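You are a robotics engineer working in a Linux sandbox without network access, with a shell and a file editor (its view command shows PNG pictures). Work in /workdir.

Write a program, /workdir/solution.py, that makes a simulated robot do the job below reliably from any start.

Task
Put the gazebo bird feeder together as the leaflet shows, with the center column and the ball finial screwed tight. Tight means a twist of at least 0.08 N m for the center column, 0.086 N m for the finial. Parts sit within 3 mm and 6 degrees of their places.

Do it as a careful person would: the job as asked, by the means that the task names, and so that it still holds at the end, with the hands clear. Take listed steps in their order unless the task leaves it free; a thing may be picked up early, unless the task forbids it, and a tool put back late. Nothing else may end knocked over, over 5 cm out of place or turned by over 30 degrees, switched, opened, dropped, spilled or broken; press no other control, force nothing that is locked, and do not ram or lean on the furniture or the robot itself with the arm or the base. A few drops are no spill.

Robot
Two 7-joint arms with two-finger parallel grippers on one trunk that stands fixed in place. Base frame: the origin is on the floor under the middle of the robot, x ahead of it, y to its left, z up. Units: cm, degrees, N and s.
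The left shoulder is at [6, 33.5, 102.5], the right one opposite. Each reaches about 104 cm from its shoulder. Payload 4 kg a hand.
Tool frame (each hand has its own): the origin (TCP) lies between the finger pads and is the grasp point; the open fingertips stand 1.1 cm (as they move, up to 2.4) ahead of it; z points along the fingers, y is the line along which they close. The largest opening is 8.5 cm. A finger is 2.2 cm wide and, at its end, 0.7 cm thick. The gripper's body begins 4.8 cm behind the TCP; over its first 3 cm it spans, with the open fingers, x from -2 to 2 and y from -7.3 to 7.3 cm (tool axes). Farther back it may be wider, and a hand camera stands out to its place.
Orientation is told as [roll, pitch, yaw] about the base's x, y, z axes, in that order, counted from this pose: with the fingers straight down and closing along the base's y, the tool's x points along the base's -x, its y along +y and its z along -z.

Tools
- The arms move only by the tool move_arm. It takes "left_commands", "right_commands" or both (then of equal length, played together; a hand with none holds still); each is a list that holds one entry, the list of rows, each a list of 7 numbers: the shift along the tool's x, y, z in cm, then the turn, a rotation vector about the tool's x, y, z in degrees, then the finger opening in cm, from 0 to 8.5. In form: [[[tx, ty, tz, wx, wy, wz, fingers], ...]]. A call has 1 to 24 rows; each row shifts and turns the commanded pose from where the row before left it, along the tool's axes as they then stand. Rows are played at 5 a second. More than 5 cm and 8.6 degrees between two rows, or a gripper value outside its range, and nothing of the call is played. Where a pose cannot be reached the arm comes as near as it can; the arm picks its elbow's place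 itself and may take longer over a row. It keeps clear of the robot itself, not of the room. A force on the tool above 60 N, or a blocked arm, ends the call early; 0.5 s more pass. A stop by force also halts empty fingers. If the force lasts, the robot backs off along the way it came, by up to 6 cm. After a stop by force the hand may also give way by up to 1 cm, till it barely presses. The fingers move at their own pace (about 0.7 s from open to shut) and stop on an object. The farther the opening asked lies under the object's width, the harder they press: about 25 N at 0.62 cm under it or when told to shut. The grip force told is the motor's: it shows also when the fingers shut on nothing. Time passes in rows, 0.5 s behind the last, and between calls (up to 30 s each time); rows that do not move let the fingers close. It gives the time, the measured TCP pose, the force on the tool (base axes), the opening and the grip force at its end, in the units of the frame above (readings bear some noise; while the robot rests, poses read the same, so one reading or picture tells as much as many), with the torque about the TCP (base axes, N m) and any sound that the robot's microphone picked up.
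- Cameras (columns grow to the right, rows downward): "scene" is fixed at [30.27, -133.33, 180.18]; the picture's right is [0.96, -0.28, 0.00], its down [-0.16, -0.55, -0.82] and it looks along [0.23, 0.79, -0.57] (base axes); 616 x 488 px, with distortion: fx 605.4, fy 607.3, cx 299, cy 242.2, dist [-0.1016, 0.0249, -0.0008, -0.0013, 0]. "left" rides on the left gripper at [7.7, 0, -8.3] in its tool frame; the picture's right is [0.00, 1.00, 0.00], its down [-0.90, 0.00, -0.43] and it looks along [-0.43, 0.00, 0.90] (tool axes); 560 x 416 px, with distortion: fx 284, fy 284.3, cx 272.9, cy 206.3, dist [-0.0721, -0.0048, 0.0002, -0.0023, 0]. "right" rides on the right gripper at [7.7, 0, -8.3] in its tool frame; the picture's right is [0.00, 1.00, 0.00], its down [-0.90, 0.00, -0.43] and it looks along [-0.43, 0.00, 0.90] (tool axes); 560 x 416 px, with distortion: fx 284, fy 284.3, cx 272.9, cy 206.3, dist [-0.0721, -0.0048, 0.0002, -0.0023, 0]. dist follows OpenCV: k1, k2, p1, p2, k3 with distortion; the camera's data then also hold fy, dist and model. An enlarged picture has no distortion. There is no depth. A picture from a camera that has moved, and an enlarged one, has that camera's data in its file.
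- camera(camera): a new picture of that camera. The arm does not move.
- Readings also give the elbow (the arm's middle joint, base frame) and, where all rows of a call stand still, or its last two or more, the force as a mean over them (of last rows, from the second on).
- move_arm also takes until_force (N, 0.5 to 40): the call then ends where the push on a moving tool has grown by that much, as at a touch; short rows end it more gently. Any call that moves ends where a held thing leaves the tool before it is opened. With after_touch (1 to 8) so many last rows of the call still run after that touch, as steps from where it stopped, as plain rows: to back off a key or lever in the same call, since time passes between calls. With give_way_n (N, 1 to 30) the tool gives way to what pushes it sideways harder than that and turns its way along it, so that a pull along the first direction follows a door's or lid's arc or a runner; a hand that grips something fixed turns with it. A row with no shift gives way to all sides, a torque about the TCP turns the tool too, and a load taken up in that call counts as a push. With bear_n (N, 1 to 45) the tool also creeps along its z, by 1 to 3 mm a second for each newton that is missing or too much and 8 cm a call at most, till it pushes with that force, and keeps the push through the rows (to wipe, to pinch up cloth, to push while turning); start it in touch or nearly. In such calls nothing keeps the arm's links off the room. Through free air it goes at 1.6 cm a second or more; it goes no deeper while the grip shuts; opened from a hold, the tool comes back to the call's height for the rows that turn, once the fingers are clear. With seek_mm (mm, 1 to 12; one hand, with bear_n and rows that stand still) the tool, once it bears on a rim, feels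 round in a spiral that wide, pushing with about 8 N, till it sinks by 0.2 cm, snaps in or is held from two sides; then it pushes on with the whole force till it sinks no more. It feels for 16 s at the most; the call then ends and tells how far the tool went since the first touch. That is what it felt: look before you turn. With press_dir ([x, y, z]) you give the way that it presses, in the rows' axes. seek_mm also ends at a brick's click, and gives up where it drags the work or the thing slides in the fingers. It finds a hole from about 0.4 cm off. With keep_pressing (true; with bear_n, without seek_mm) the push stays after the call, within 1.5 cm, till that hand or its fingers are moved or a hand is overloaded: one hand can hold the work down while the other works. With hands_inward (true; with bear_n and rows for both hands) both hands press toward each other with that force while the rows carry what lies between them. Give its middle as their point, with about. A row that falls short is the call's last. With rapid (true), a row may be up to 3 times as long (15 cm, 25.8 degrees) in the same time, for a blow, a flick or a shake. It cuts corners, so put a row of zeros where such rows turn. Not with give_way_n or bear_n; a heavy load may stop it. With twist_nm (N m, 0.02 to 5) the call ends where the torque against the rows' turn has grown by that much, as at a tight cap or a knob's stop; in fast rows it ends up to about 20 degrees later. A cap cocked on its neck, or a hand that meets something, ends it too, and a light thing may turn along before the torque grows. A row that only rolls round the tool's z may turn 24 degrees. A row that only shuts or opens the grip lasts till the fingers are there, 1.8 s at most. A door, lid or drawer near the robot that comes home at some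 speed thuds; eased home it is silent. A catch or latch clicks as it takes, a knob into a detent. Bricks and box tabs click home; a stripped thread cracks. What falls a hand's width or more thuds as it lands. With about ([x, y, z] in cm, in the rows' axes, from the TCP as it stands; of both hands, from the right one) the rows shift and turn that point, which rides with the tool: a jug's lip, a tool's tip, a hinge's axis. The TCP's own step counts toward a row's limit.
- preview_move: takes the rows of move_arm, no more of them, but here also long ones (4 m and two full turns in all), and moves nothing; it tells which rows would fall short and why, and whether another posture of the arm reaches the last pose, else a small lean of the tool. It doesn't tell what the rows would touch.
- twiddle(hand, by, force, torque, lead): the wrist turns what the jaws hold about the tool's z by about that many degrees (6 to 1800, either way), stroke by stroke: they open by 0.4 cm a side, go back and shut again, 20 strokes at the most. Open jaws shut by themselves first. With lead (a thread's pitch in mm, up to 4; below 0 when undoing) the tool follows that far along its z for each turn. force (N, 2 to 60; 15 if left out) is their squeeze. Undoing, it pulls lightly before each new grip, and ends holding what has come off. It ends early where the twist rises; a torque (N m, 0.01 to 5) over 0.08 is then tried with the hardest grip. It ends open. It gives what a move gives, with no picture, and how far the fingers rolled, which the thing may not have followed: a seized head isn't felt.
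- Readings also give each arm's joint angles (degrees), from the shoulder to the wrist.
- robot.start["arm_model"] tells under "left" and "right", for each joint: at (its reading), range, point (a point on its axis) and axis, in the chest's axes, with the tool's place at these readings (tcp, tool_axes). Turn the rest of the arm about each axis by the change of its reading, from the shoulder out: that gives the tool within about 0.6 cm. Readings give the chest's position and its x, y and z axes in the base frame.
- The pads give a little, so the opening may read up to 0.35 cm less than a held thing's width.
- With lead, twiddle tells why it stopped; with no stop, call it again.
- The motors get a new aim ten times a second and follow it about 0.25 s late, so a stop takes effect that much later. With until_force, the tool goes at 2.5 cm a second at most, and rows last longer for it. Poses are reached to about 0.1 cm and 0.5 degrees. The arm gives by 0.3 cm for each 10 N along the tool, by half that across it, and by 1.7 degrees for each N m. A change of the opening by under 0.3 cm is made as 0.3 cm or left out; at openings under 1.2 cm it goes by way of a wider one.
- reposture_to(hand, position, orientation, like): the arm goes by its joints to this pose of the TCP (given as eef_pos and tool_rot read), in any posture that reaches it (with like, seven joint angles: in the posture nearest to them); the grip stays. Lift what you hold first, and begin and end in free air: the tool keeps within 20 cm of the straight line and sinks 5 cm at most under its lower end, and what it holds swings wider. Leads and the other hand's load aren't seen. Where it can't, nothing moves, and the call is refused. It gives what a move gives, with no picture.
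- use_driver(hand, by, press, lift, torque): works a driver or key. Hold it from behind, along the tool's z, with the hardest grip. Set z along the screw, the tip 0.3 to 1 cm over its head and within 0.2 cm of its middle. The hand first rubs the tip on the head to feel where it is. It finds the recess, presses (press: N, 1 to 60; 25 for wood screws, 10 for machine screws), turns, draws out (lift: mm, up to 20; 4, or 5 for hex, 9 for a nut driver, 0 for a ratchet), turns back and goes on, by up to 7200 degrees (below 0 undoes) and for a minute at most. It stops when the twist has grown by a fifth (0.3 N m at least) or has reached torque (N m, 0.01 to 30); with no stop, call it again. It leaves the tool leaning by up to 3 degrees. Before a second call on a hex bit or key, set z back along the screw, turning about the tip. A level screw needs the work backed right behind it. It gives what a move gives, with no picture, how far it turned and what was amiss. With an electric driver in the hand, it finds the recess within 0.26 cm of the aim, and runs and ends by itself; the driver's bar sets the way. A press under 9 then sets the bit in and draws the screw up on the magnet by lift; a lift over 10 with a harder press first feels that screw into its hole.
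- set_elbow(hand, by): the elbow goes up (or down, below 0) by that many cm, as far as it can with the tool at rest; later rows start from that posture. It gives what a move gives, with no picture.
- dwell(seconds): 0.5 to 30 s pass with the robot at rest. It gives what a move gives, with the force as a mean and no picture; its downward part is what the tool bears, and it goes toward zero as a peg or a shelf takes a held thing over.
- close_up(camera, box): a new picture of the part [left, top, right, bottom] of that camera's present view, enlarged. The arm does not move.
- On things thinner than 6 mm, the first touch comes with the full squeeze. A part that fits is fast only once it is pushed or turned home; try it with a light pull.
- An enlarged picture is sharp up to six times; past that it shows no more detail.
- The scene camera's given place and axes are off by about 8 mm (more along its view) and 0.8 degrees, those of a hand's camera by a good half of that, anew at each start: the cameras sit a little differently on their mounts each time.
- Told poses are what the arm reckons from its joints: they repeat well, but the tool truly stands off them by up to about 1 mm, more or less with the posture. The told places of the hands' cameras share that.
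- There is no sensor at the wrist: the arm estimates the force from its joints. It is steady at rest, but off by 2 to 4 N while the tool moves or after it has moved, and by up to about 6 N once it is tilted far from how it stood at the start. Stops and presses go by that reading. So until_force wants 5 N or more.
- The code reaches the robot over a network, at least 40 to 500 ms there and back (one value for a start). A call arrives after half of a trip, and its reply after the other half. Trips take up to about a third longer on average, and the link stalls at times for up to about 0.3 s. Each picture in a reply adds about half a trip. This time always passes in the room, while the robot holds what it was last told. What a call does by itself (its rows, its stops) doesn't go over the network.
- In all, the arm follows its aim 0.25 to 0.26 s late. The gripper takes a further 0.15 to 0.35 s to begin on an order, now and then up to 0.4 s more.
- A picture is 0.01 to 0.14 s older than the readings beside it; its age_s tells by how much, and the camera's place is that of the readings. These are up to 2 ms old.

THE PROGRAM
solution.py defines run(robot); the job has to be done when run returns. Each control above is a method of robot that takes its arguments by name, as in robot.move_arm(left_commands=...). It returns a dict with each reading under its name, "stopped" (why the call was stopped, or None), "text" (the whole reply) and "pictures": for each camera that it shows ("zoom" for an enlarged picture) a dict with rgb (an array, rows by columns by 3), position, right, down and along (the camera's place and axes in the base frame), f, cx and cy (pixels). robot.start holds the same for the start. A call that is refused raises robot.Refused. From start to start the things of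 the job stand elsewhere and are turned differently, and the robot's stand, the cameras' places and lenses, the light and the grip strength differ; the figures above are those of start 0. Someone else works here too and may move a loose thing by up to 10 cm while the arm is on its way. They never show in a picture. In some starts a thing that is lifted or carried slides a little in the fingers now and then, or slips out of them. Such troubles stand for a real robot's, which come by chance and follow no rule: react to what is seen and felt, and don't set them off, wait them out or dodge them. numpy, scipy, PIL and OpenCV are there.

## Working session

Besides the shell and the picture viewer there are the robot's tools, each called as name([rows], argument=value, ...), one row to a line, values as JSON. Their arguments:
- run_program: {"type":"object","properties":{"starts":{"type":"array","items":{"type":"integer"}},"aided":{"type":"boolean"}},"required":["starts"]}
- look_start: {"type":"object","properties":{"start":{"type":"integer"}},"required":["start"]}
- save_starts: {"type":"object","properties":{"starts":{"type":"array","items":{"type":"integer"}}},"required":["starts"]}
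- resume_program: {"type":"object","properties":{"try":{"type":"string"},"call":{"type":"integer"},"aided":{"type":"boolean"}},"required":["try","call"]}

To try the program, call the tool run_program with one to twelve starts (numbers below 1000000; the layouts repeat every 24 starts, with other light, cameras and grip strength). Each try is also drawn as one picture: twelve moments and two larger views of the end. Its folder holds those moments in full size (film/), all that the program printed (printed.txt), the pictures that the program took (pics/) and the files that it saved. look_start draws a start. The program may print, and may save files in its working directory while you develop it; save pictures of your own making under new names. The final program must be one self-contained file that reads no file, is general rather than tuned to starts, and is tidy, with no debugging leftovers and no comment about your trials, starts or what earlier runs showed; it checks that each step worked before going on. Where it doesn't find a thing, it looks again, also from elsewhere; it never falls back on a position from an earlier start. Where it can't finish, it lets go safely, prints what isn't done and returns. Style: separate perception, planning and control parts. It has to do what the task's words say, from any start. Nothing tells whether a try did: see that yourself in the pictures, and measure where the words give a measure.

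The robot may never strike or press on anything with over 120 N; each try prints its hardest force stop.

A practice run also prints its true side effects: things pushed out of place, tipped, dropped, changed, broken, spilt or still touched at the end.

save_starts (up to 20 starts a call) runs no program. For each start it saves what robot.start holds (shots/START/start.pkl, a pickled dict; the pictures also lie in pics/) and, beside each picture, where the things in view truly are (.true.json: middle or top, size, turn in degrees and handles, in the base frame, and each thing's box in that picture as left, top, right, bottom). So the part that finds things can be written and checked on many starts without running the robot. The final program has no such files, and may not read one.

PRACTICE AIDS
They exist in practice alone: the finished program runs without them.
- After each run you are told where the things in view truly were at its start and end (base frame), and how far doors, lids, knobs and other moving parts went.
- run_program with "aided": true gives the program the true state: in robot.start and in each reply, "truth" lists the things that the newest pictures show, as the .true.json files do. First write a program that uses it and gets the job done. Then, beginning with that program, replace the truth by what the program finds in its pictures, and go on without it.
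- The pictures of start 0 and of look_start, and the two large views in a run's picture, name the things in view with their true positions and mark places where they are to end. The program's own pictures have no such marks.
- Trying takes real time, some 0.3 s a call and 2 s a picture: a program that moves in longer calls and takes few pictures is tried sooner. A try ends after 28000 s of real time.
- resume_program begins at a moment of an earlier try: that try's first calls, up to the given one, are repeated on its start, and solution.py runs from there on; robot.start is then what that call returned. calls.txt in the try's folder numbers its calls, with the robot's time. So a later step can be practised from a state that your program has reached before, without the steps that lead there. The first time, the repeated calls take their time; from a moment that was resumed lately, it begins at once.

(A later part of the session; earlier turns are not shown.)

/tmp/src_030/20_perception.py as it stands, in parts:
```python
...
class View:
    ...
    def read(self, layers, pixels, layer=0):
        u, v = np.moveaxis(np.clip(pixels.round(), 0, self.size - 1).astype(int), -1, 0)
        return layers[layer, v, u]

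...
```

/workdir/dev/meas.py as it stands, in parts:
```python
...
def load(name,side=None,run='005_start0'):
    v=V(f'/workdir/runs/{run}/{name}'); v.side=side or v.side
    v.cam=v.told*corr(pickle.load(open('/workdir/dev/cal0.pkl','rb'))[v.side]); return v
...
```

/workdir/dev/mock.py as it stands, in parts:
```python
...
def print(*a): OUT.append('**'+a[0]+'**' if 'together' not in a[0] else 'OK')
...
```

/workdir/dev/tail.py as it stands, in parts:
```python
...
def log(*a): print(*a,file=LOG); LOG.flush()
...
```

run_program(starts=[97,99,101,103,104,105,106,107], aided=true)

```text
start 97: the program ran to its end; ended at 1687 s after 807 calls; force stops 0; side effects: none; picture: runs/030_start97/film.png
truly, at the start (base frame, cm): feeder base middle [76.0, -10.3, 75.3], turned -173.0 degrees; gazebo post middle [53.2, 19.4, 80.0], turned -93.0 degrees; gazebo post middle [52.9, 15.0, 80.0], turned -93.0 degrees; gazebo post middle [52.7, 10.6, 80.0], turned -93.0 degrees; shingle roof middle [76.3, 20.5, 78.7], turned 20.0 degrees; gazebo post middle [57.4, 19.1, 80.0], turned -93.0 degrees; gazebo post middle [57.1, 14.7, 80.0], turned -93.0 degrees; gazebo post middle [56.9, 10.3, 80.0], turned -93.0 degrees; eave ring middle [68.3, -48.5, 74.7], turned -15.0 degrees; seed tube middle [70.2, -33.7, 78.8], turned -8.0 degrees; gazebo railing middle [55.9, -17.2, 77.3], turned -103.0 degrees; gazebo railing middle [54.6, -23.2, 77.3], turned -103.0 degrees; gazebo railing middle [53.2, -29.3, 77.3], turned -103.0 degrees; gazebo railing middle [60.2, -18.2, 77.3], turned -103.0 degrees; gazebo railing middle [58.9, -24.2, 77.3], turned -103.0 degrees; gazebo railing middle [57.5, -30.3, 77.3], turned -103.0 degrees
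truly, at the end (base frame, cm): feeder base middle [66.6, -1.0, 75.3], turned 102.0 degrees; gazebo post middle [59.7, 1.3, 80.6], turned 165.0 degrees; gazebo post middle [73.4, -3.2, 80.6], turned 72.0 degrees; gazebo post middle [65.1, 6.1, 80.6], turned 42.0 degrees; shingle roof middle [66.6, -0.9, 90.1], turned 162.0 degrees; gazebo post middle [61.1, -5.7, 80.6], turned 72.0 degrees; gazebo post middle [71.9, 3.8, 80.6], turned 56.0 degrees; gazebo post middle [68.0, -8.0, 80.6], turned 102.0 degrees; eave ring middle [66.6, -1.0, 85.5], turned 161.0 degrees; seed tube middle [66.5, -1.0, 80.0], turned 162.0 degrees; gazebo railing middle [68.5, 5.0, 77.9], turned 162.0 degrees; gazebo railing middle [60.4, -2.3, 77.9], turned 102.0 degrees; gazebo railing middle [64.6, -6.9, 77.9], turned -18.0 degrees; gazebo railing middle [72.7, 0.4, 77.9], turned -78.0 degrees; gazebo railing middle [62.4, 3.7, 77.9], turned 42.0 degrees; gazebo railing middle [70.8, -5.6, 77.9], turned 42.0 degrees
The bird feeder is put together.

start 99: the program ran to its end; ended at 1741 s after 796 calls; force stops 0; side effects: none; picture: runs/030_start99/film.png
truly, at the start (base frame, cm): feeder base middle [68.1, 0.2, 75.3], turned -94.0 degrees; gazebo post middle [56.6, 29.1, 80.0], turned -96.0 degrees; gazebo post middle [56.1, 24.8, 80.0], turned -96.0 degrees; gazebo post middle [55.7, 20.4, 80.0], turned -96.0 degrees; shingle roof middle [76.4, 24.5, 78.7], turned 2.0 degrees; gazebo post middle [60.8, 28.7, 80.0], turned -96.0 degrees; gazebo post middle [60.3, 24.3, 80.0], turned -96.0 degrees; gazebo post middle [59.9, 20.0, 80.0], turned -96.0 degrees; eave ring middle [77.8, -33.6, 74.7], turned 161.0 degrees; seed tube middle [84.0, -17.6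, 78.8], turned -40.0 degrees; gazebo railing middle [54.1, -18.6, 77.3], turned -98.0 degrees; gazebo railing middle [53.2, -24.7, 77.3], turned -98.0 degrees; gazebo railing middle [52.2, -30.8, 77.3], turned -98.0 degrees; gazebo railing middle [58.4, -19.2, 77.3], turned -98.0 degrees; gazebo railing middle [57.5, -25.3, 77.3], turned -98.0 degrees; gazebo railing middle [56.6, -31.5, 77.3], turned -98.0 degrees
truly, at the end (base frame, cm): feeder base middle [63.1, -4.1, 75.3], turned 177.0 degrees; gazebo post middle [67.1, 2.0, 80.6], turned -49.0 degrees; gazebo post middle [55.9, -3.6, 80.6], turned -94.0 degrees; gazebo post middle [70.3, -4.5, 80.6], turned -79.0 degrees; shingle roof middle [63.1, -4.1, 90.1], turned 116.0 degrees; gazebo post middle [59.1, -10.1, 80.6], turned -93.0 degrees; gazebo post middle [66.3, -10.5, 80.6], turned -108.0 degrees; gazebo post middle [59.9, 2.4, 80.6], turned -63.0 degrees; eave ring middle [63.1, -4.0, 85.5], turned -124.0 degrees; seed tube middle [63.2, -4.1, 80.0], turned 34.0 degrees; gazebo railing middle [57.9, -0.7, 77.9], turned 57.0 degrees; gazebo railing middle [68.4, -7.5, 77.9], turned 57.0 degrees; gazebo railing middle [68.7, -1.2, 77.9], turned -63.0 degrees; gazebo railing middle [62.8, -10.3, 77.9], turned 177.0 degrees; gazebo railing middle [57.6, -6.9, 77.9], turned -63.0 degrees; gazebo railing middle [63.5, 2.2, 77.9], turned 177.0 degrees
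Looking again, as the seed tube is not where it was.
The bird feeder is put together.

start 101: the program ran to its end; ended at 1698 s after 877 calls; force stops 0; side effects: none; picture: runs/030_start101/film.png
truly, at the start (base frame, cm): feeder base middle [71.6, 5.1, 75.3], turned -1.0 degrees; gazebo post middle [53.6, 31.3, 80.0], turned -79.0 degrees; gazebo post middle [54.4, 27.0, 80.0], turned -79.0 degrees; gazebo post middle [55.2, 22.7, 80.0], turned -79.0 degrees; shingle roof middle [84.6, 35.6, 78.7], turned -50.0 degrees; gazebo post middle [57.7, 32.1, 80.0], turned -79.0 degrees; gazebo post middle [58.5, 27.8, 80.0], turned -79.0 degrees; gazebo post middle [59.4, 23.5, 80.0], turned -79.0 degrees; eave ring middle [73.8, -31.3, 74.7], turned 93.0 degrees; seed tube middle [77.6, -15.4, 78.8], turned -160.0 degrees; gazebo railing middle [53.1, -13.8, 77.3], turned -76.0 degrees; gazebo railing middle [54.5, -19.8, 77.3], turned -76.0 degrees; gazebo railing middle [56.0, -25.8, 77.3], turned -76.0 degrees; gazebo railing middle [57.3, -12.8, 77.3], turned -76.0 degrees; gazebo railing middle [58.8, -18.8, 77.3], turned -76.0 degrees; gazebo railing middle [60.3, -24.8, 77.3], turned -76.0 degrees
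truly, at the end (base frame, cm): feeder base middle [61.6, 3.6, 75.3], turned -163.0 degrees; gazebo post middle [56.3, 8.5, 80.6], turned -133.0 degrees; gazebo post middle [54.7, 1.5, 80.6], turned -117.0 degrees; gazebo post middle [66.9, -1.3, 80.6], turned -132.0 degrees; shingle roof middle [61.6, 3.5, 90.1], turned -163.0 degrees; gazebo post middle [60.0, -3.5, 80.6], turned -148.0 degrees; gazebo post middle [68.5, 5.7, 80.6], turned -163.0 degrees; gazebo post middle [63.2, 10.6, 80.6], turned -118.0 degrees; eave ring middle [61.6, 3.6, 85.5], turned -43.0 degrees; seed tube middle [61.6, 3.5, 80.0], turned 175.0 degrees; gazebo railing middle [57.4, -1.0, 77.9], turned -43.0 degrees; gazebo railing middle [65.8, 8.2, 77.9], turned -43.0 degrees; gazebo railing middle [63.5, -2.4, 77.9], turned -163.0 degrees; gazebo railing middle [59.7, 9.5, 77.9], turned 17.0 degrees; gazebo railing middle [67.7, 2.2, 77.9], turned -103.0 degrees; gazebo railing middle [55.5, 4.9, 77.9], turned -103.0 degrees
Looking again, as the base is not where it was.
Looking again, as the base slipped out of the fingers.
The bird feeder is put together.

start 103: the program ran to its end; ended at 561 s after 233 calls; force stops 0; side effects: feeder rail1 is still touched; picture: runs/030_start103/film.png
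truly, at the start (base frame, cm): feeder base middle [72.6, 7.0, 75.3], turned 86.0 degrees; gazebo post middle [59.0, 32.8, 80.0], turned -90.0 degrees; gazebo post middle [59.0, 28.4, 80.0], turned -90.0 degrees; gazebo post middle [58.9, 24.0, 80.0], turned -90.0 degrees; shingle roof middle [88.5, 39.7, 78.7], turned 111.0 degrees; gazebo post middle [63.2, 32.8, 80.0], turned -90.0 degrees; gazebo post middle [63.2, 28.4, 80.0], turned -90.0 degrees; gazebo post middle [63.1, 24.0, 80.0], turned -90.0 degrees; eave ring middle [78.8, -29.2, 74.7], turned -163.0 degrees; seed tube middle [73.9, -13.6, 78.8], turned 52.0 degrees; gazebo railing middle [57.1, -12.3, 77.3], turned -79.0 degrees; gazebo railing middle [58.3, -18.4, 77.3], turned -79.0 degrees; gazebo railing middle [59.5, -24.5, 77.3], turned -79.0 degrees; gazebo railing middle [61.4, -11.5, 77.3], turned -79.0 degrees; gazebo railing middle [62.6, -17.6, 77.3], turned -79.0 degrees; gazebo railing middle [63.8, -23.7, 77.3], turned -79.0 degrees
truly, at the end (base frame, cm): feeder base middle [67.0, 6.2, 75.3], turned -97.0 degrees; gazebo post middle [59.0, 32.8, 80.0], turned -90.0 degrees; gazebo post middle [59.0, 28.4, 80.0], turned -90.0 degrees; gazebo post middle [58.9, 24.0, 80.0], turned -90.0 degrees; shingle roof middle [88.5, 39.7, 78.7], turned 111.0 degrees; gazebo post middle [63.2, 32.8, 80.0], turned -90.0 degrees; gazebo post middle [63.2, 28.4, 80.0], turned -90.0 degrees; gazebo post middle [63.1, 24.0, 80.0], turned -90.0 degrees; eave ring middle [78.8, -29.2, 74.7], turned -163.0 degrees; seed tube middle [67.0, 6.2, 80.0], turned 59.0 degrees; gazebo railing middle [50.5, 37.1, 106.6], turned -65.0 degrees; gazebo railing middle [58.3, -18.4, 77.3], turned -79.0 degrees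; gazebo railing middle [59.5, -24.5, 77.3], turned -79.0 degrees; gazebo railing middle [70.8, 11.2, 77.9], turned -38.0 degrees; gazebo railing middle [62.6, -17.6, 77.3], turned -79.0 degrees; gazebo railing middle [63.8, -23.7, 77.3], turned -79.0 degrees
Looking again, as reposture_to was refused: it found no way there; nothing moved.
Looking again, as reposture_to was refused: it found no way there; nothing moved.
Looking again, as reposture_to was refused: it found no way there; nothing moved.
"solution.py", line 2017, in call
    r=_call(self,control,**k); DEV['n']+=1
  File "solution.py", line 1392, in call
    raise Mishap(f"{control} was refused: {refusal}") from refusal
          ~~~~~~^^^^^^^^^^^^^^^^^^^^^^^^^^^^^^^^^^^^^
  File "solution.py", line 2059, in mi
    if DEV[k]>3: raise RuntimeError('dev abort')
                 ^^^^^^^^^^^^^^^^^^^^^^^^^^^^^^^
RuntimeError: dev abort

start 104: the program ran to its end; ended at 1588 s after 821 calls; force stops 0; side effects: none; picture: runs/030_start104/film.png
truly, at the start (base frame, cm): feeder base middle [68.9, 10.4, 75.3], turned -87.0 degrees; gazebo post middle [54.5, 38.0, 80.0], turned -98.0 degrees; gazebo post middle [53.9, 33.7, 80.0], turned -98.0 degrees; gazebo post middle [53.3, 29.3, 80.0], turned -98.0 degrees; shingle roof middle [74.9, 49.5, 78.7], turned 75.0 degrees; gazebo post middle [58.6, 37.5, 80.0], turned -98.0 degrees; gazebo post middle [58.1, 33.1, 80.0], turned -98.0 degrees; gazebo post middle [57.5, 28.7, 80.0], turned -98.0 degrees; eave ring middle [81.8, -30.2, 74.7], turned -20.0 degrees; seed tube middle [70.6, -9.7, 78.8], turned -70.0 degrees; gazebo railing middle [57.4, -9.6, 77.3], turned -103.0 degrees; gazebo railing middle [56.0, -15.6, 77.3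], turned -103.0 degrees; gazebo railing middle [54.6, -21.7, 77.3], turned -103.0 degrees; gazebo railing middle [61.7, -10.5, 77.3], turned -103.0 degrees; gazebo railing middle [60.3, -16.6, 77.3], turned -103.0 degrees; gazebo railing middle [58.9, -22.6, 77.3], turned -103.0 degrees
truly, at the end (base frame, cm): feeder base middle [63.3, 9.4, 75.3], turned -106.0 degrees; gazebo post middle [68.2, 4.1, 80.6], turned -2.0 degrees; gazebo post middle [56.2, 7.7, 80.6], turned 14.0 degrees; gazebo post middle [65.3, 16.2, 80.6], turned -32.0 degrees; shingle roof middle [63.4, 9.3, 90.1], turned 134.0 degrees; gazebo post middle [58.3, 14.6, 80.6], turned -47.0 degrees; gazebo post middle [70.3, 11.0, 80.6], turned -50.0 degrees; gazebo post middle [61.2, 2.4, 80.6], turned -17.0 degrees; eave ring middle [63.3, 9.3, 85.5], turned 13.0 degrees; seed tube middle [63.2, 9.4, 80.0], turned 25.0 degrees; gazebo railing middle [58.7, 5.0, 77.9], turned 134.0 degrees; gazebo railing middle [67.8, 13.7, 77.9], turned 134.0 degrees; gazebo railing middle [69.2, 7.7, 77.9], turned -106.0 degrees; gazebo railing middle [61.7, 15.5, 77.9], turned 14.0 degrees; gazebo railing middle [64.8, 3.3, 77.9], turned 14.0 degrees; gazebo railing middle [57.2, 11.1, 77.9], turned -106.0 degrees
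Looking again, as the fingers did not close on the roof.
The bird feeder is put together.

start 105: the program ran to its end; ended at 1596 s after 758 calls; force stops 0; side effects: none; picture: runs/030_start105/film.png
truly, at the start (base frame, cm): feeder base middle [79.9, -5.3, 75.3], turned 178.0 degrees; gazebo post middle [56.4, 7.9, 80.0], turned -83.0 degrees; gazebo post middle [56.9, 3.5, 80.0], turned -83.0 degrees; gazebo post middle [57.5, -0.9, 80.0], turned -83.0 degrees; shingle roof middle [68.6, 32.1, 78.7], turned 72.0 degrees; gazebo post middle [60.5, 8.4, 80.0], turned -83.0 degrees; gazebo post middle [61.1, 4.0, 80.0], turned -83.0 degrees; gazebo post middle [61.7, -0.3, 80.0], turned -83.0 degrees; eave ring middle [78.8, -41.9, 74.7], turned 68.0 degrees; seed tube middle [73.7, -21.9, 78.8], turned 103.0 degrees; gazebo railing middle [58.8, -22.9, 77.3], turned -85.0 degrees; gazebo railing middle [59.3, -29.1, 77.3], turned -85.0 degrees; gazebo railing middle [59.8, -35.3, 77.3], turned -85.0 degrees; gazebo railing middle [63.2, -22.6, 77.3], turned -85.0 degrees; gazebo railing middle [63.7, -28.8, 77.3], turned -85.0 degrees; gazebo railing middle [64.2, -34.9, 77.3], turned -85.0 degrees
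truly, at the end (base frame, cm): feeder base middle [72.6, -9.3, 75.3], turned 56.0 degrees; gazebo post middle [68.5, -15.3, 80.6], turned 131.0 degrees; gazebo post middle [79.7, -9.7, 80.6], turned 40.0 degrees; gazebo post middle [76.5, -3.3, 80.6], turned 11.0 degrees; shingle roof middle [72.6, -9.3, 90.1], turned 176.0 degrees; gazebo post middle [65.4, -8.8, 80.6], turned 71.0 degrees; gazebo post middle [75.7, -15.8, 80.6], turned 56.0 degrees; gazebo post middle [69.3, -2.8, 80.6], turned 26.0 degrees; eave ring middle [72.5, -9.2, 85.5], turned -124.0 degrees; seed tube middle [72.6, -9.3, 80.0], turned -160.0 degrees; gazebo railing middle [67.3, -5.9, 77.9], turned 56.0 degrees; gazebo railing middle [72.2, -15.5, 77.9], turned 177.0 degrees; gazebo railing middle [77.8, -12.7, 77.9], turned 57.0 degrees; gazebo railing middle [67.0, -12.1, 77.9], turned 116.0 degrees; gazebo railing middle [78.1, -6.4, 77.9], turned 117.0 degrees; gazebo railing middle [72.9, -3.0, 77.9], turned 177.0 degrees
The bird feeder is put together.

start 106: the program ran to its end; ended at 1408 s after 755 calls; force stops 0; side effects: none; picture: runs/030_start106/film.png
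truly, at the start (base frame, cm): feeder base middle [71.8, 8.9, 75.3], turned 178.0 degrees; gazebo post middle [55.5, 35.5, 80.0], turned -62.0 degrees; gazebo post middle [57.6, 31.6, 80.0], turned -62.0 degrees; gazebo post middle [59.6, 27.7, 80.0], turned -62.0 degrees; shingle roof middle [81.0, 48.1, 78.7], turned -175.0 degrees; gazebo post middle [59.1, 37.5, 80.0], turned -62.0 degrees; gazebo post middle [61.2, 33.6, 80.0], turned -62.0 degrees; gazebo post middle [63.3, 29.8, 80.0], turned -62.0 degrees; eave ring middle [78.2, -29.6, 74.7], turned 0.0 degrees; seed tube middle [77.9, -13.9, 78.8], turned -142.0 degrees; gazebo railing middle [52.8, -8.5, 77.3], turned -86.0 degrees; gazebo railing middle [53.3, -14.7, 77.3], turned -86.0 degrees; gazebo railing middle [53.7, -20.9, 77.3], turned -86.0 degrees; gazebo railing middle [57.2, -8.2, 77.3], turned -86.0 degrees; gazebo railing middle [57.7, -14.4, 77.3], turned -86.0 degrees; gazebo railing middle [58.1, -20.6, 77.3], turned -86.0 degrees
truly, at the end (base frame, cm): feeder base middle [61.3, 7.0, 75.3], turned 43.0 degrees; gazebo post middle [66.7, 11.9, 80.6], turned -137.0 degrees; gazebo post middle [59.8, 14.0, 80.6], turned -108.0 degrees; gazebo post middle [62.9, 0.0, 80.6], turned -78.0 degrees; shingle roof middle [61.3, 7.1, 90.1], turned 103.0 degrees; gazebo post middle [54.4, 9.1, 80.6], turned -93.0 degrees; gazebo post middle [56.0, 2.2, 80.6], turned -122.0 degrees; gazebo post middle [68.2, 4.8, 80.6], turned -122.0 degrees; eave ring middle [61.4, 7.0, 85.5], turned -18.0 degrees; seed tube middle [61.3, 7.0, 80.0], turned -173.0 degrees; gazebo railing middle [67.4, 8.4, 77.9], turned -77.0 degrees; gazebo railing middle [63.1, 13.0, 77.9], turned -17.0 degrees; gazebo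 railing middle [65.6, 2.5, 77.9], turned -137.0 degrees; gazebo railing middle [55.2, 5.7, 77.9], turned 103.0 degrees; gazebo railing middle [57.0, 11.6, 77.9], turned -137.0 degrees; gazebo railing middle [59.5, 1.1, 77.9], turned -17.0 degrees
The bird feeder is put together.

start 107: the program ran to its end; ended at 1504 s after 762 calls; force stops 0; side effects: none; picture: runs/030_start107/film.png
truly, at the start (base frame, cm): feeder base middle [74.5, 7.8, 75.3], turned -175.0 degrees; gazebo post middle [53.7, 31.2, 80.0], turned -94.0 degrees; gazebo post middle [53.4, 26.8, 80.0], turned -94.0 degrees; gazebo post middle [53.1, 22.4, 80.0], turned -94.0 degrees; shingle roof middle [76.9, 36.7, 78.7], turned -60.0 degrees; gazebo post middle [57.9, 30.9, 80.0], turned -94.0 degrees; gazebo post middle [57.6, 26.5, 80.0], turned -94.0 degrees; gazebo post middle [57.3, 22.1, 80.0], turned -94.0 degrees; eave ring middle [77.6, -33.8, 74.7], turned -157.0 degrees; seed tube middle [76.7, -8.0, 78.8], turned -30.0 degrees; gazebo railing middle [52.9, -13.9, 77.3], turned -81.0 degrees; gazebo railing middle [53.8, -20.0, 77.3], turned -81.0 degrees; gazebo railing middle [54.8, -26.1, 77.3], turned -81.0 degrees; gazebo railing middle [57.2, -13.2, 77.3], turned -81.0 degrees; gazebo railing middle [58.2, -19.3, 77.3], turned -81.0 degrees; gazebo railing middle [59.1, -25.4, 77.3], turned -81.0 degrees
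truly, at the end (base frame, cm): feeder base middle [62.7, 0.9, 75.3], turned 3.0 degrees; gazebo post middle [66.6, -5.1, 80.6], turned -162.0 degrees; gazebo post middle [69.8, 1.3, 80.6], turned -178.0 degrees; gazebo post middle [59.4, -5.6, 80.6], turned 168.0 degrees; shingle roof middle [62.5, 0.9, 90.1], turned -177.0 degrees; gazebo post middle [58.8, 6.9, 80.6], turned -177.0 degrees; gazebo post middle [55.5, 0.5, 80.6], turned 138.0 degrees; gazebo post middle [66.0, 7.3, 80.6], turned 153.0 degrees; eave ring middle [62.7, 0.9, 85.5], turned -117.0 degrees; seed tube middle [62.6, 0.8, 80.0], turned -83.0 degrees; gazebo railing middle [67.9, 4.3, 77.9], turned -57.0 degrees; gazebo railing middle [57.0, 3.7, 77.9], turned -117.0 degrees; gazebo railing middle [68.3, -1.9, 77.9], turned 63.0 degrees; gazebo railing middle [57.4, -2.6, 77.9], turned -57.0 degrees; gazebo railing middle [63.0, -5.4, 77.9], turned -177.0 degrees; gazebo railing middle [62.3, 7.1, 77.9], turned -177.0 degrees
The bird feeder is put together.
```

```bash
cd /workdir; grep -n "MISHAP" runs/030_*/log.txt | cut -c1-150; n=$(grep -n MISHAP runs/030_start103/log.txt | head -1 | cut -d: -f1); sed -n "$((n-22)),$((n+30))p" runs/030_start103/log.txt | cut -c1-260
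```

```text
runs/030_start101/log.txt:87:!!! MISHAP the base is not where it was | call 40
runs/030_start101/log.txt:156:!!! MISHAP the base slipped out of the fingers | call 90
runs/030_start103/log.txt:313:!!! MISHAP reposture_to was refused: it found no way there; nothing moved | call 221
runs/030_start103/log.txt:319:!!! MISHAP reposture_to was refused: it found no way there; nothing moved | call 225
runs/030_start103/log.txt:323:!!! MISHAP reposture_to was refused: it found no way there; nothing moved | call 227
runs/030_start103/log.txt:327:!!! MISHAP reposture_to was refused: it found no way there; nothing moved | call 229
runs/030_start104/log.txt:807:!!! MISHAP the fingers did not close on the roof | call 553
runs/030_start99/log.txt:257:!!! MISHAP the seed tube is not where it was | call 184
206    look l 293.9
207    look r 535.3
  track base [67.02  6.31 73.9 ] yaw 22.8 lean [-0. -0.] moved [-0.02  0.01 -0.01] [-0. -0.  0.] sup ['0.87/391', '0.96/654'] ERR [ 0.02  0.11 -0.1 ] yaw -0.2 truetilt 0
  track railing [70.81 11.27 75.06] yaw 142.3 lean [0.2 0.1] moved [ 0.03 -0.    0.01] [-0.2  0.2 -0.6] sup ['0.98/91', '0.98/60'] ERR [ 0.02  0.08 -0.14] yaw 0.3 truetilt 0
  INSPECT railing [-0.024, -0.014, -0.046] [ 0.2 -0.  -0.6]
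# fit_part railing | call 207 real 541
# take left railing [ 57.17 -12.23  74.52] yaw 101.1 lean [-0.  0.] pick 101/-47.0/-0.0 place [62.53 11.18 80.62] -157/-47.0/-0.0 cost 2.8 | call 207 real 541
208    r 12r [ 49.93 -38.1  109.97] -115/-25.5/0.3 F [ 1. -1. -1.] Tz -0.08 g 8.52 0 q [-22  15   3  85 -26  81 -86] t 511.9  
209    l 21r [53.73  2.65 91.75] 89/-57.8/-1.7 F [-0. -0.  0.] Tz 0.36 g 1.6 0 q [ -33   75  -80   98 -152  -33   61] t 518.5  
210    l 6r [55.81 -5.06 84.89] 101/-47.2/0.0 F [ 0. -0.  1.] Tz 0.17 g 1.6 0 q [ -14   63  -58   98 -150  -14   40] t 520.7  
211    l set_elbow [55.79 -5.03 84.89] 101/-47.2/0.0 F [0. 1. 1.] Tz 0.13 g 1.6 0 q [ -12   61  -54   98 -169  -13   56] t 522.4  [('left hand out of reach, approached as far as the arm can', 'row 1')]
212    look l 788.5
  track railing rack [ 60.44 -17.92  73.92] yaw 101.1 lean [-0.  0.] moved [-0.08 -0.02 -0.01] [-0. -0.  0.] sup ['0.94/423'] 
213    l 10r [56.25 -8.25 81.75] 101/-47.2/0.0 F [0. 0. 2.] Tz 0.31 g 1.6 0 q [  -7   65  -53   95 -154  -10   42] t 526.0  
214    l 4r [56.57 -9.54 80.35] 101/-46.7/-0.2 F [0. 1. 1.] Tz 0.08 g 1.6 0 q [  -5   67  -52   93 -153   -9   41] t 527.7  
215    l 2r [ 56.72 -10.06  80.13] 101/-47.2/0.0 F [0. 1. 2.] Tz 0.16 g 1.6 0 q [  -4   67  -52   93 -153   -9   41] t 529.0  
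216    l 1r [ 56.69 -10.05  80.1 ] 101/-47.2/0.1 F [0. 1. 2.] Tz 0.17 g 0.88 35 q [  -4   67  -52   93 -153   -9   41] t 530.5  
217    l 7r [ 56.74 -10.06  83.62] 101/-47.2/0.1 F [1. 0. 1.] Tz 0.14 g 0.88 35 q [  -5   64  -54   92 -153  -12   39] t 532.7  
218    l 5r [52.16 -7.52 86.14] 82/-36.8/-5.9 F [ 2.  0. -0.] Tz 0.06 g 0.88 34 q [  -6   60  -61   90 -148  -32   49] t 535.4  
219    l 15r [55.04 12.82 88.36] -15/9.0/0.0 F [ 1.  0. -1.] Tz 0.01 g 0.88 35 q [ -14   55  -72   92 -118  -69  125] t 539.4  
220    l 21r [58.42 12.27 87.75] -77/-14.5/19.9 F [ 0.  0. -0.] Tz -0.09 g 0.88 35 q [   1   70  -82   82  -92 -102  175] t 542.4  [('left hand out of reach, approached as far as the arm can', 'row 10 (row 10: joint 7 at its end (1 is at the shoulder); short b
221    l 14r [58.43 12.4  88.49] -77/-14.4/19.9 F [ 1.  0. -1.] Tz -0.1 g 0.88 35 q [   1   71  -86   82  -90 -105  175] t 543.7  [('left hand out of reach, approached as far as the arm can', 'row 2 (row 2: joint 7 at its end (1 is at the shoulder); short by 1
!!! MISHAP reposture_to was refused: it found no way there; nothing moved | call 221
# recover | call 221 real 572
222    l 13r [58.42 12.54 89.04] -76/-14.4/19.9 F [ 1.  1. -1.] Tz -0.1 g 0.88 35 q [   1   71  -86   81  -91 -105  175] t 545.3  [('left hand out of reach, approached as far as the arm can', 'row 2 (row 2: joint 7 at its end (1 is at the shoulder); short by 1
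223    l 5r [54.67 13.11 88.63] -56/-4.4/22.8 F [-1.  1. -1.] Tz -0.08 g 0.88 35 q [  -2   67  -84   91  -96 -100  149] t 547.5  
224    l 24r [ 50.    38.11 109.97] 115/-25.1/0.3 F [1. 0. 0.] Tz 0.18 g 0.88 35 q [ -69   45  -95   82 -153  -82   46] t 553.2  
225    l set_elbow [ 50.03  38.09 109.96] 115/-25.1/0.3 F [1. 1. 0.] Tz 0.05 g 0.88 35 q [ -68   32  -75   82 -172  -77   63] t 555.0  [('left hand out of reach, approached as far as the arm can', 'row 1')]
!!! MISHAP reposture_to was refused: it found no way there; nothing moved | call 225
# recover | call 225 real 585
226    l 1r [ 50.02  38.1  109.94] 115/-25.1/0.3 F [1. 1. 0.] Tz 0.05 g 0.88 35 q [ -68   33  -76   82 -171  -77   62] t 556.4  
227    l set_elbow [ 50.03  38.09 110.04] 115/-25.1/0.3 F [1. 1. 0.] Tz 0.05 g 0.88 35 q [ -67   31  -73   82 -173  -77   64] t 557.6  [('left hand out of reach, approached as far as the arm can', 'row 1')]
!!! MISHAP reposture_to was refused: it found no way there; nothing moved | call 227
# recover | call 227 real 589
228    r 1r [ 50.   -38.03 109.95] -115/-25.4/0.2 F [ 0. -1. -0.] Tz -0.19 g 8.52 0 q [-22  15   3  84 -26  81 -86] t 558.9  
229    l set_elbow [ 50.04  38.09 110.03] 115/-25.1/0.3 F [1. 1. 0.] Tz 0.05 g 0.88 35 q [ -67   31  -73   82 -173  -77   64] t 560.2  [('left hand out of reach, approached as far as the arm can', 'row 1')]
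!!! MISHAP reposture_to was refused: it found no way there; nothing moved | call 229
Traceback (most recent call last):
  File "solution.py", line 1390, in call
    reply = getattr(self.robot, control)(**arguments)
Refused: it found no way there; nothing moved

During handling of the above exception, another exception occurred:

Traceback (most recent call last):
  File "solution.py", line 2090, in run
    else: job.run()
          ~~~~~~~^^
```

```bash
cd /workdir && grep -E "^(18[0-9]|19[0-9]|20[0-9]) +l " runs/030_start103/log.txt | cut -c1-140; echo; grep -h "reposture_to" runs/0[23]*/log.txt | grep -v -E "^[2-4] |MISHAP" | cut -c1-150 | head -20; grep -E "^ *(209|2|4)\b" runs/030_start103/calls.txt | cut -c1-300; python3 - <<'E'
import pickle,glob
d=pickle.load(open(sorted(glob.glob('/workdir/shots/*/start.pkl'))[0],'rb'))
import pprint; pprint.pprint(d['arm_model']['left'],width=200,compact=True)
E
```

```text
182    l 21r [ 42.04  12.52 103.09] -35/2.9/-0.1 F [ 2.  1. -0.] Tz 0.09 g 1.6 0 q [ 20  14 -11  93   3  70   3] t 460.8  
183    l 11r [60.13 -4.15 84.89] -79/47.0/0.1 F [1. 0. 1.] Tz 0.09 g 1.6 0 q [-10  60 -48  90  -9  19  76] t 463.8  
184    l set_elbow [60.06 -4.16 84.87] -79/46.9/0.1 F [ 1.  0. -1.] Tz 0.07 g 1.6 0 q [  8  50 -14  91 -64  34 117] t 466.9  [('left hand ou
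186    l 10r [60.76 -7.47 81.8 ] -79/46.9/0.1 F [1. 0. 1.] Tz 0.07 g 1.6 0 q [ 11  55 -15  87 -67  31 118] t 470.6  
187    l 4r [60.92 -8.77 80.47] -79/46.9/0.1 F [0. 0. 1.] Tz 0.39 g 1.6 0 q [ 12  57 -15  86 -67  29 119] t 472.2  
188    l 2r [61.1  -9.12 79.99] -79/47.4/-0.1 F [ 0. -0.  1.] Tz 0.29 g 1.6 0 q [ 12  58 -16  85 -68  29 119] t 473.4  
189    l 1r [61.06 -9.12 80.01] -79/47.2/-0.5 F [ 1. -1.  1.] Tz 0.23 g 0.88 35 q [ 12  58 -15  85 -67  30 118] t 474.9  
190    l 7r [61.06 -9.07 83.49] -79/47.2/-0.5 F [ 1.  0. -0.] Tz 0.04 g 0.88 34 q [ 14  54 -13  85 -64  33 113] t 477.1  
191    l 9r [55.58  5.62 98.09] -69/47.3/-0.3 F [ 2. -1.  0.] Tz 0.02 g 0.88 34 q [  1  27 -11 105 -63  40 108] t 481.7  
192    l 8r [67.85 18.4  93.07] -39/41.8/-0.9 F [0. 1. 1.] Tz 0.04 g 0.88 35 q [  1  33  -1 100 -65  26  92] t 484.4  
193    l 5r [68.95 12.73 87.12] -37/46.7/-0.1 F [ 1.  1. -0.] Tz -0.02 g 0.88 35 q [   3   42   -8  104 -114   18  139] t 486.6  
196    l 2r [68.89 12.7  86.55] -37/47.3/0.1 F [ 1. -0.  1.] Tz 0.05 g 0.88 35 q [   4   42   -6  105 -117   20  142] t 489.3  
197    l 8r [68.85 12.7  82.62] -37/46.8/-0.1 F [ 2. -1.  0.] Tz 0.24 g 0.88 35 q [   8   46    0  105 -124   25  148] t 491.7  
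201    l 1r [68.82 12.64 82.53] -37/47.3/0.1 F [ 2. -1.  0.] Tz 0.12 g 0.88 34 q [   9   47    1  106 -126   26  149] t 497.5  
202    l 5r [68.86 12.7  82.32] -37/47.3/0.1 F [ 2. -1. -0.] Tz 0.08 g 0.88 35 q [   9   47    1  106 -126   27  149] t 499.3  
203    l 13r [68.92 12.67 80.59] -37/47.3/0.1 F [0. 0. 4.] Tz 0.03 g 0.88 35 q [   9   49    2  106 -129   28  152] t 502.7  
204    l 1r [68.92 12.69 80.29] -38/47.3/0.1 F [1. 0. 1.] Tz 0.06 g 1.6 0 q [   9   50    2  106 -129   29  152] t 504.4  
205    l 8r [64.76 15.85 85.1 ] -38/47.4/0.1 F [ 1. -1. -0.] Tz 0.22 g 1.6 0 q [   6   40    2  114 -123   30  150] t 506.8  
209    l 21r [53.73  2.65 91.75] 89/-57.8/-1.7 F [-0. -0.  0.] Tz 0.36 g 1.6 0 q [ -33   75  -80   98 -152  -33   61] t 518.5  

41    l reposture_to [ 50.03  38.01 110.  ] 115/-24.9/0.2 F [ 0. -0. -3.] Tz -0.17 g 8.5 0 q [-24  15   0  84 -25  81 -87] t 159.2  
1    l reposture_to [ 50.05  37.96 109.97] 115/-25.0/-0.1 F [0. 1. 0.] Tz -0.29 g 8.53 0 q [-25  15  -2  84 -25  81 -87] t 11.8  
381    r reposture_to [ 50.01 -38.01 110.01] -115/-25.2/-0.1 F [ 1.  0. -0.] Tz -0.04 g 8.53 0 q [-24  15   0  84 -26  81 -87] t 821.4  
258    r reposture_to [ 22.61  -8.95 110.03] -1/14.9/0.0 F [ 2. -0. -0.] Tz -0.03 g 8.53 0 q [ 65  -7  -4 105  14  77 -72] t 596.6  
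260    r reposture_to [ 22.36  -7.93 110.18] 4/13.8/-0.4 F [ 2. -1. -1.] Tz -0.03 g 8.53 0 q [ 65  -7  -4 104  12  77 -67] t 598.8  
282    r reposture_to [ 27.76 -10.28 116.87] 111/-6.6/-46.6 F [ 1.  2. -1.] Tz -0.25 g 8.53 0 q [ 90 -18   0 116  47  76   8] t 667.7  
284    r reposture_to [ 27.76 -10.29 116.89] 111/-6.6/-46.6 F [ 1.  2. -1.] Tz -0.25 g 8.53 0 q [ 90 -18  -1 116  47  76   8] t 669.4  
286    r reposture_to [ 27.76 -10.29 116.89] 111/-6.6/-46.6 F [ 1.  2. -1.] Tz -0.25 g 8.53 0 q [ 90 -18  -1 116  47  76   8] t 671.0  
38    r reposture_to [ 49.98 -38.   109.99] -115/-25.1/0.1 F [ 0.  1. -2.] Tz 0.25 g 8.51 0 q [-24  15   0  84 -26  81 -87] t 135.4  
466    r reposture_to [ 50.03 -38.03 110.02] -115/-25.1/0.1 F [-0.  1.  1.] Tz -0.08 g 8.53 0 q [-24  15   0  84 -26  81 -87] t 916.2  
528    l reposture_to [ 49.97  38.01 110.  ] 115/-25.0/-0.1 F [-2. -0. -3.] Tz 0.0 g 8.48 0 q [-24  15   0  84 -25  81 -87] t 1217.4  
394    r reposture_to [ 51.22 -35.4  110.  ] -128/-22.3/-7.2 F [-1.  2.  0.] Tz -0.13 g 3.0 0 q [ -19   17    0   82  -24   82 -107] t 977.6  
1    l reposture_to [ 49.96  37.95 110.  ] 115/-24.8/0.1 F [-2. -0.  2.] Tz 0.04 g 8.51 0 q [-22  15   2  84 -26  82 -87] t 12.6  
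490    l reposture_to [ 46.06  12.78 110.09] 174/-36.8/-13.7 F [0. 2. 0.] Tz -0.15 g 3.01 0 q [ 43   3  -6 106  41  57 123] t 965.7  
1    l reposture_to [ 49.99  37.95 109.98] 115/-25.0/-0.2 F [-0. -2.  2.] Tz 0.22 g 8.53 0 q [-23  15   1  84 -26  81 -87] t 13.2  
926    l reposture_to [ 49.98  37.96 110.04] 115/-25.0/-0.1 F [ 3. -1. -2.] Tz -0.23 g 0.88 27 q [-22  15   2  84 -26  81 -87] t 1742.8  
1056    r reposture_to [ 50.01 -37.93 109.99] -115/-25.2/0.0 F [-2.  1.  2.] Tz -0.23 g 8.53 0 q [-24  15   0  84 -25  81 -87] t 2634.5  
1094    r reposture_to [ 49.98 -38.   110.01] -115/-25.0/0.1 F [-2.  2.  0.] Tz -0.1 g 8.53 0 q [-26  15  -2  84 -25  81 -87] t 2766.6  
1132    r reposture_to [ 50.02 -37.98 109.98] -115/-24.9/0.2 F [-1.  3.  1.] Tz -0.26 g 8.53 0 q [-25  15  -2  84 -25  81 -88] t 2898.1  
308    l reposture_to [ 50.05  38.02 110.04] 115/-24.8/0.3 F [ 2. -1. -2.] Tz -0.2 g 8.51 0 q [-24  15   0  84 -25  82 -88] t 793.4  
2 14.9 s reposture_to
4 29.6 s reposture_to
209 518.5 s move_arm
{'at': [-1.48, 14.26, -30.9, 89.05, 7.4, 78.74, 149.9],
 'axis': [[0.0, 0.0, -1.0], [-0.0259, 0.9997, 0.0], [0.2463, 0.0064, 0.9692], [0.4752, 0.8707, -0.1265], [0.8486, -0.4916, -0.1954], [0.5012, 0.8653, -0.0002], [-0.0002, -0.0001, -1.0]],
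 'point': [[6.0, 33.0, -12.84], [5.99, 33.54, 0.0], [11.15, 34.31, 20.39], [16.03, 33.89, 40.86], [33.42, 23.09, 36.87], [42.4, 17.86, 34.8], [42.38, 17.85, 18.05]],
 'range': [[-175.0, 175.0], [-126.0, 126.0], [-175.0, 175.0], [2.0, 145.0], [-175.0, 175.0], [-117.0, 117.0], [-175.0, 175.0]],
 'slides': [False, False, False, False, False, False, False],
 'tcp': [42.38, 17.85, 3.85],
 'tool_axes': [[-1.0, -0.0003, 0.0002], [-0.0003, 1.0, -0.0001], [-0.0002, -0.0001, -1.0]]}
```

```bash
cd /workdir; ls dev; python3 - <<'E'
import re,glob,numpy as np
for f in sorted(glob.glob('/workdir/runs/0[23][0-9]_*/log.txt')):
    Q=[(int(m[1]),m[2],list(map(int,m[3].split()))) for m in re.finditer(r'^(\d+) +([lr]) .* q \[([^\]]*)\]',open(f).read(),re.M)]
    if len(Q)<100: continue
    q=np.array([x[2] for x in Q])[6:]
    print(f.split('/')[-2],len(q),'j6 min',q[:,5].min(),'n<15',(q[:,5]<15).sum(),'j3 min',q[:,2].min(),'n j3<-60',(q[:,2]<-60).sum(),'j3max',q[:,2].max(),'|j5|',abs(q[:,4]).max(),'|j7|',abs(q[:,6]).max())
E
```

```text
cal0.pkl
common.py
drops.py
drops_025.json
drops_026.json
ed.py
falls
fs.py
ins.py
m24.py
m_base.py
m_base2.py
m_parts.py
m_parts2.py
meas.py
mock.py
mr.py
ov.py
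rect.py
sheet.py
slides.py
st.py
t_cal.py
t_fall.py
t_find.py
t_find2.py
t_gauge.py
t_pick.py
t_plan.py
t_rail.py
t_survey.py
t_why.py
tail.py
twist.py
twist2.py
twist3.py
x_drop.py
x_force.py
x_tq.py
020_start1 693 j6 min 20 n<15 0 j3 min -55 n j3<-60 0 j3max 68 |j5| 86 |j7| 142
020_start2 586 j6 min 32 n<15 0 j3 min -50 n j3<-60 0 j3max 73 |j5| 82 |j7| 147
020_start4 587 j6 min 20 n<15 0 j3 min -83 n j3<-60 21 j3max 61 |j5| 86 |j7| 140
020_start5 519 j6 min 13 n<15 2 j3 min -46 n j3<-60 0 j3max 61 |j5| 96 |j7| 143
020_start6 636 j6 min 11 n<15 10 j3 min -62 n j3<-60 1 j3max 66 |j5| 101 |j7| 143
020_start9 610 j6 min 12 n<15 3 j3 min -64 n j3<-60 1 j3max 66 |j5| 93 |j7| 125
021_start0 682 j6 min 14 n<15 2 j3 min -87 n j3<-60 4 j3max 59 |j5| 113 |j7| 135
021_start10 592 j6 min 20 n<15 0 j3 min -46 n j3<-60 0 j3max 67 |j5| 106 |j7| 105
021_start11 599 j6 min 18 n<15 0 j3 min -64 n j3<-60 2 j3max 80 |j5| 78 |j7| 138
021_start25 632 j6 min 33 n<15 0 j3 min -52 n j3<-60 0 j3max 82 |j5| 73 |j7| 144
021_start29 583 j6 min 12 n<15 5 j3 min -57 n j3<-60 0 j3max 64 |j5| 122 |j7| 142
021_start3 614 j6 min 21 n<15 0 j3 min -90 n j3<-60 2 j3max 76 |j5| 91 |j7| 144
021_start7 636 j6 min 22 n<15 0 j3 min -71 n j3<-60 3 j3max 71 |j5| 85 |j7| 126
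021_start8 641 j6 min 25 n<15 0 j3 min -72 n j3<-60 2 j3max 67 |j5| 74 |j7| 141
022_start57 664 j6 min 15 n<15 0 j3 min -53 n j3<-60 0 j3max 75 |j5| 84 |j7| 130
022_start59 654 j6 min 23 n<15 0 j3 min -140 n j3<-60 2 j3max 71 |j5| 87 |j7| 175
023_start48 669 j6 min 24 n<15 0 j3 min -84 n j3<-60 1 j3max 72 |j5| 83 |j7| 152
023_start49 646 j6 min 17 n<15 0 j3 min -58 n j3<-60 0 j3max 68 |j5| 82 |j7| 141
023_start50 679 j6 min 25 n<15 0 j3 min -88 n j3<-60 3 j3max 76 |j5| 68 |j7| 142
023_start51 682 j6 min 24 n<15 0 j3 min -86 n j3<-60 2 j3max 72 |j5| 94 |j7| 145
023_start52 628 j6 min 18 n<15 0 j3 min -45 n j3<-60 0 j3max 50 |j5| 88 |j7| 144
023_start53 645 j6 min 21 n<15 0 j3 min -62 n j3<-60 1 j3max 65 |j5| 103 |j7| 143
023_start54 655 j6 min 30 n<15 0 j3 min -85 n j3<-60 3 j3max 74 |j5| 81 |j7| 176
023_start55 617 j6 min 16 n<15 0 j3 min -54 n j3<-60 0 j3max 63 |j5| 105 |j7| 131
025_start72 957 j6 min 27 n<15 0 j3 min -86 n j3<-60 1 j3max 77 |j5| 110 |j7| 137
025_start73 626 j6 min 14 n<15 4 j3 min -55 n j3<-60 0 j3max 70 |j5| 100 |j7| 142
025_start74 897 j6 min 34 n<15 0 j3 min -88 n j3<-60 2 j3max 60 |j5| 65 |j7| 142
025_start76 833 j6 min 30 n<15 0 j3 min -63 n j3<-60 1 j3max 70 |j5| 90 |j7| 137
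025_start78 1584 j6 min 13 n<15 3 j3 min -45 n j3<-60 0 j3max 85 |j5| 105 |j7| 141
025_start80 670 j6 min 9 n<15 7 j3 min -95 n j3<-60 2 j3max 61 |j5| 105 |j7| 142
026_start72 984 j6 min 5 n<15 19 j3 min -91 n j3<-60 14 j3max 82 |j5| 83 |j7| 155
026_start73 863 j6 min 2 n<15 5 j3 min -126 n j3<-60 13 j3max 81 |j5| 98 |j7| 154
026_start74 969 j6 min 16 n<15 0 j3 min -87 n j3<-60 20 j3max 87 |j5| 97 |j7| 142
026_start76 931 j6 min -34 n<15 8 j3 min -66 n j3<-60 1 j3max 95 |j5| 88 |j7| 174
026_start78 505 j6 min 25 n<15 0 j3 min -74 n j3<-60 5 j3max 74 |j5| 118 |j7| 166
026_start80 746 j6 min 11 n<15 1 j3 min -66 n j3<-60 4 j3max 64 |j5| 76 |j7| 129
028_start73 158 j6 min 56 n<15 0 j3 min -20 n j3<-60 0 j3max 17 |j5| 4 |j7| 53
029_start73 223 j6 min 59 n<15 0 j3 min -23 n j3<-60 0 j3max 15 |j5| 7 |j7| 53
030_start101 689 j6 min 21 n<15 0 j3 min -70 n j3<-60 2 j3max 79 |j5| 92 |j7| 125
030_start103 190 j6 min -105 n<15 19 j3 min -95 n j3<-60 12 j3max 23 |j5| 173 |j7| 175
030_start104 660 j6 min 29 n<15 0 j3 min -54 n j3<-60 0 j3max 66 |j5| 76 |j7| 142
030_start105 606 j6 min -18 n<15 9 j3 min -74 n j3<-60 1 j3max 62 |j5| 91 |j7| 176
030_start106 608 j6 min 24 n<15 0 j3 min -73 n j3<-60 1 j3max 74 |j5| 131 |j7| 151
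030_start107 611 j6 min 27 n<15 0 j3 min -56 n j3<-60 0 j3max 52 |j5| 91 |j7| 117
030_start97 656 j6 min 21 n<15 0 j3 min -62 n j3<-60 1 j3max 73 |j5| 108 |j7| 155
030_start99 638 j6 min 22 n<15 0 j3 min -52 n j3<-60 0 j3max 76 |j5| 75 |j7| 118
```

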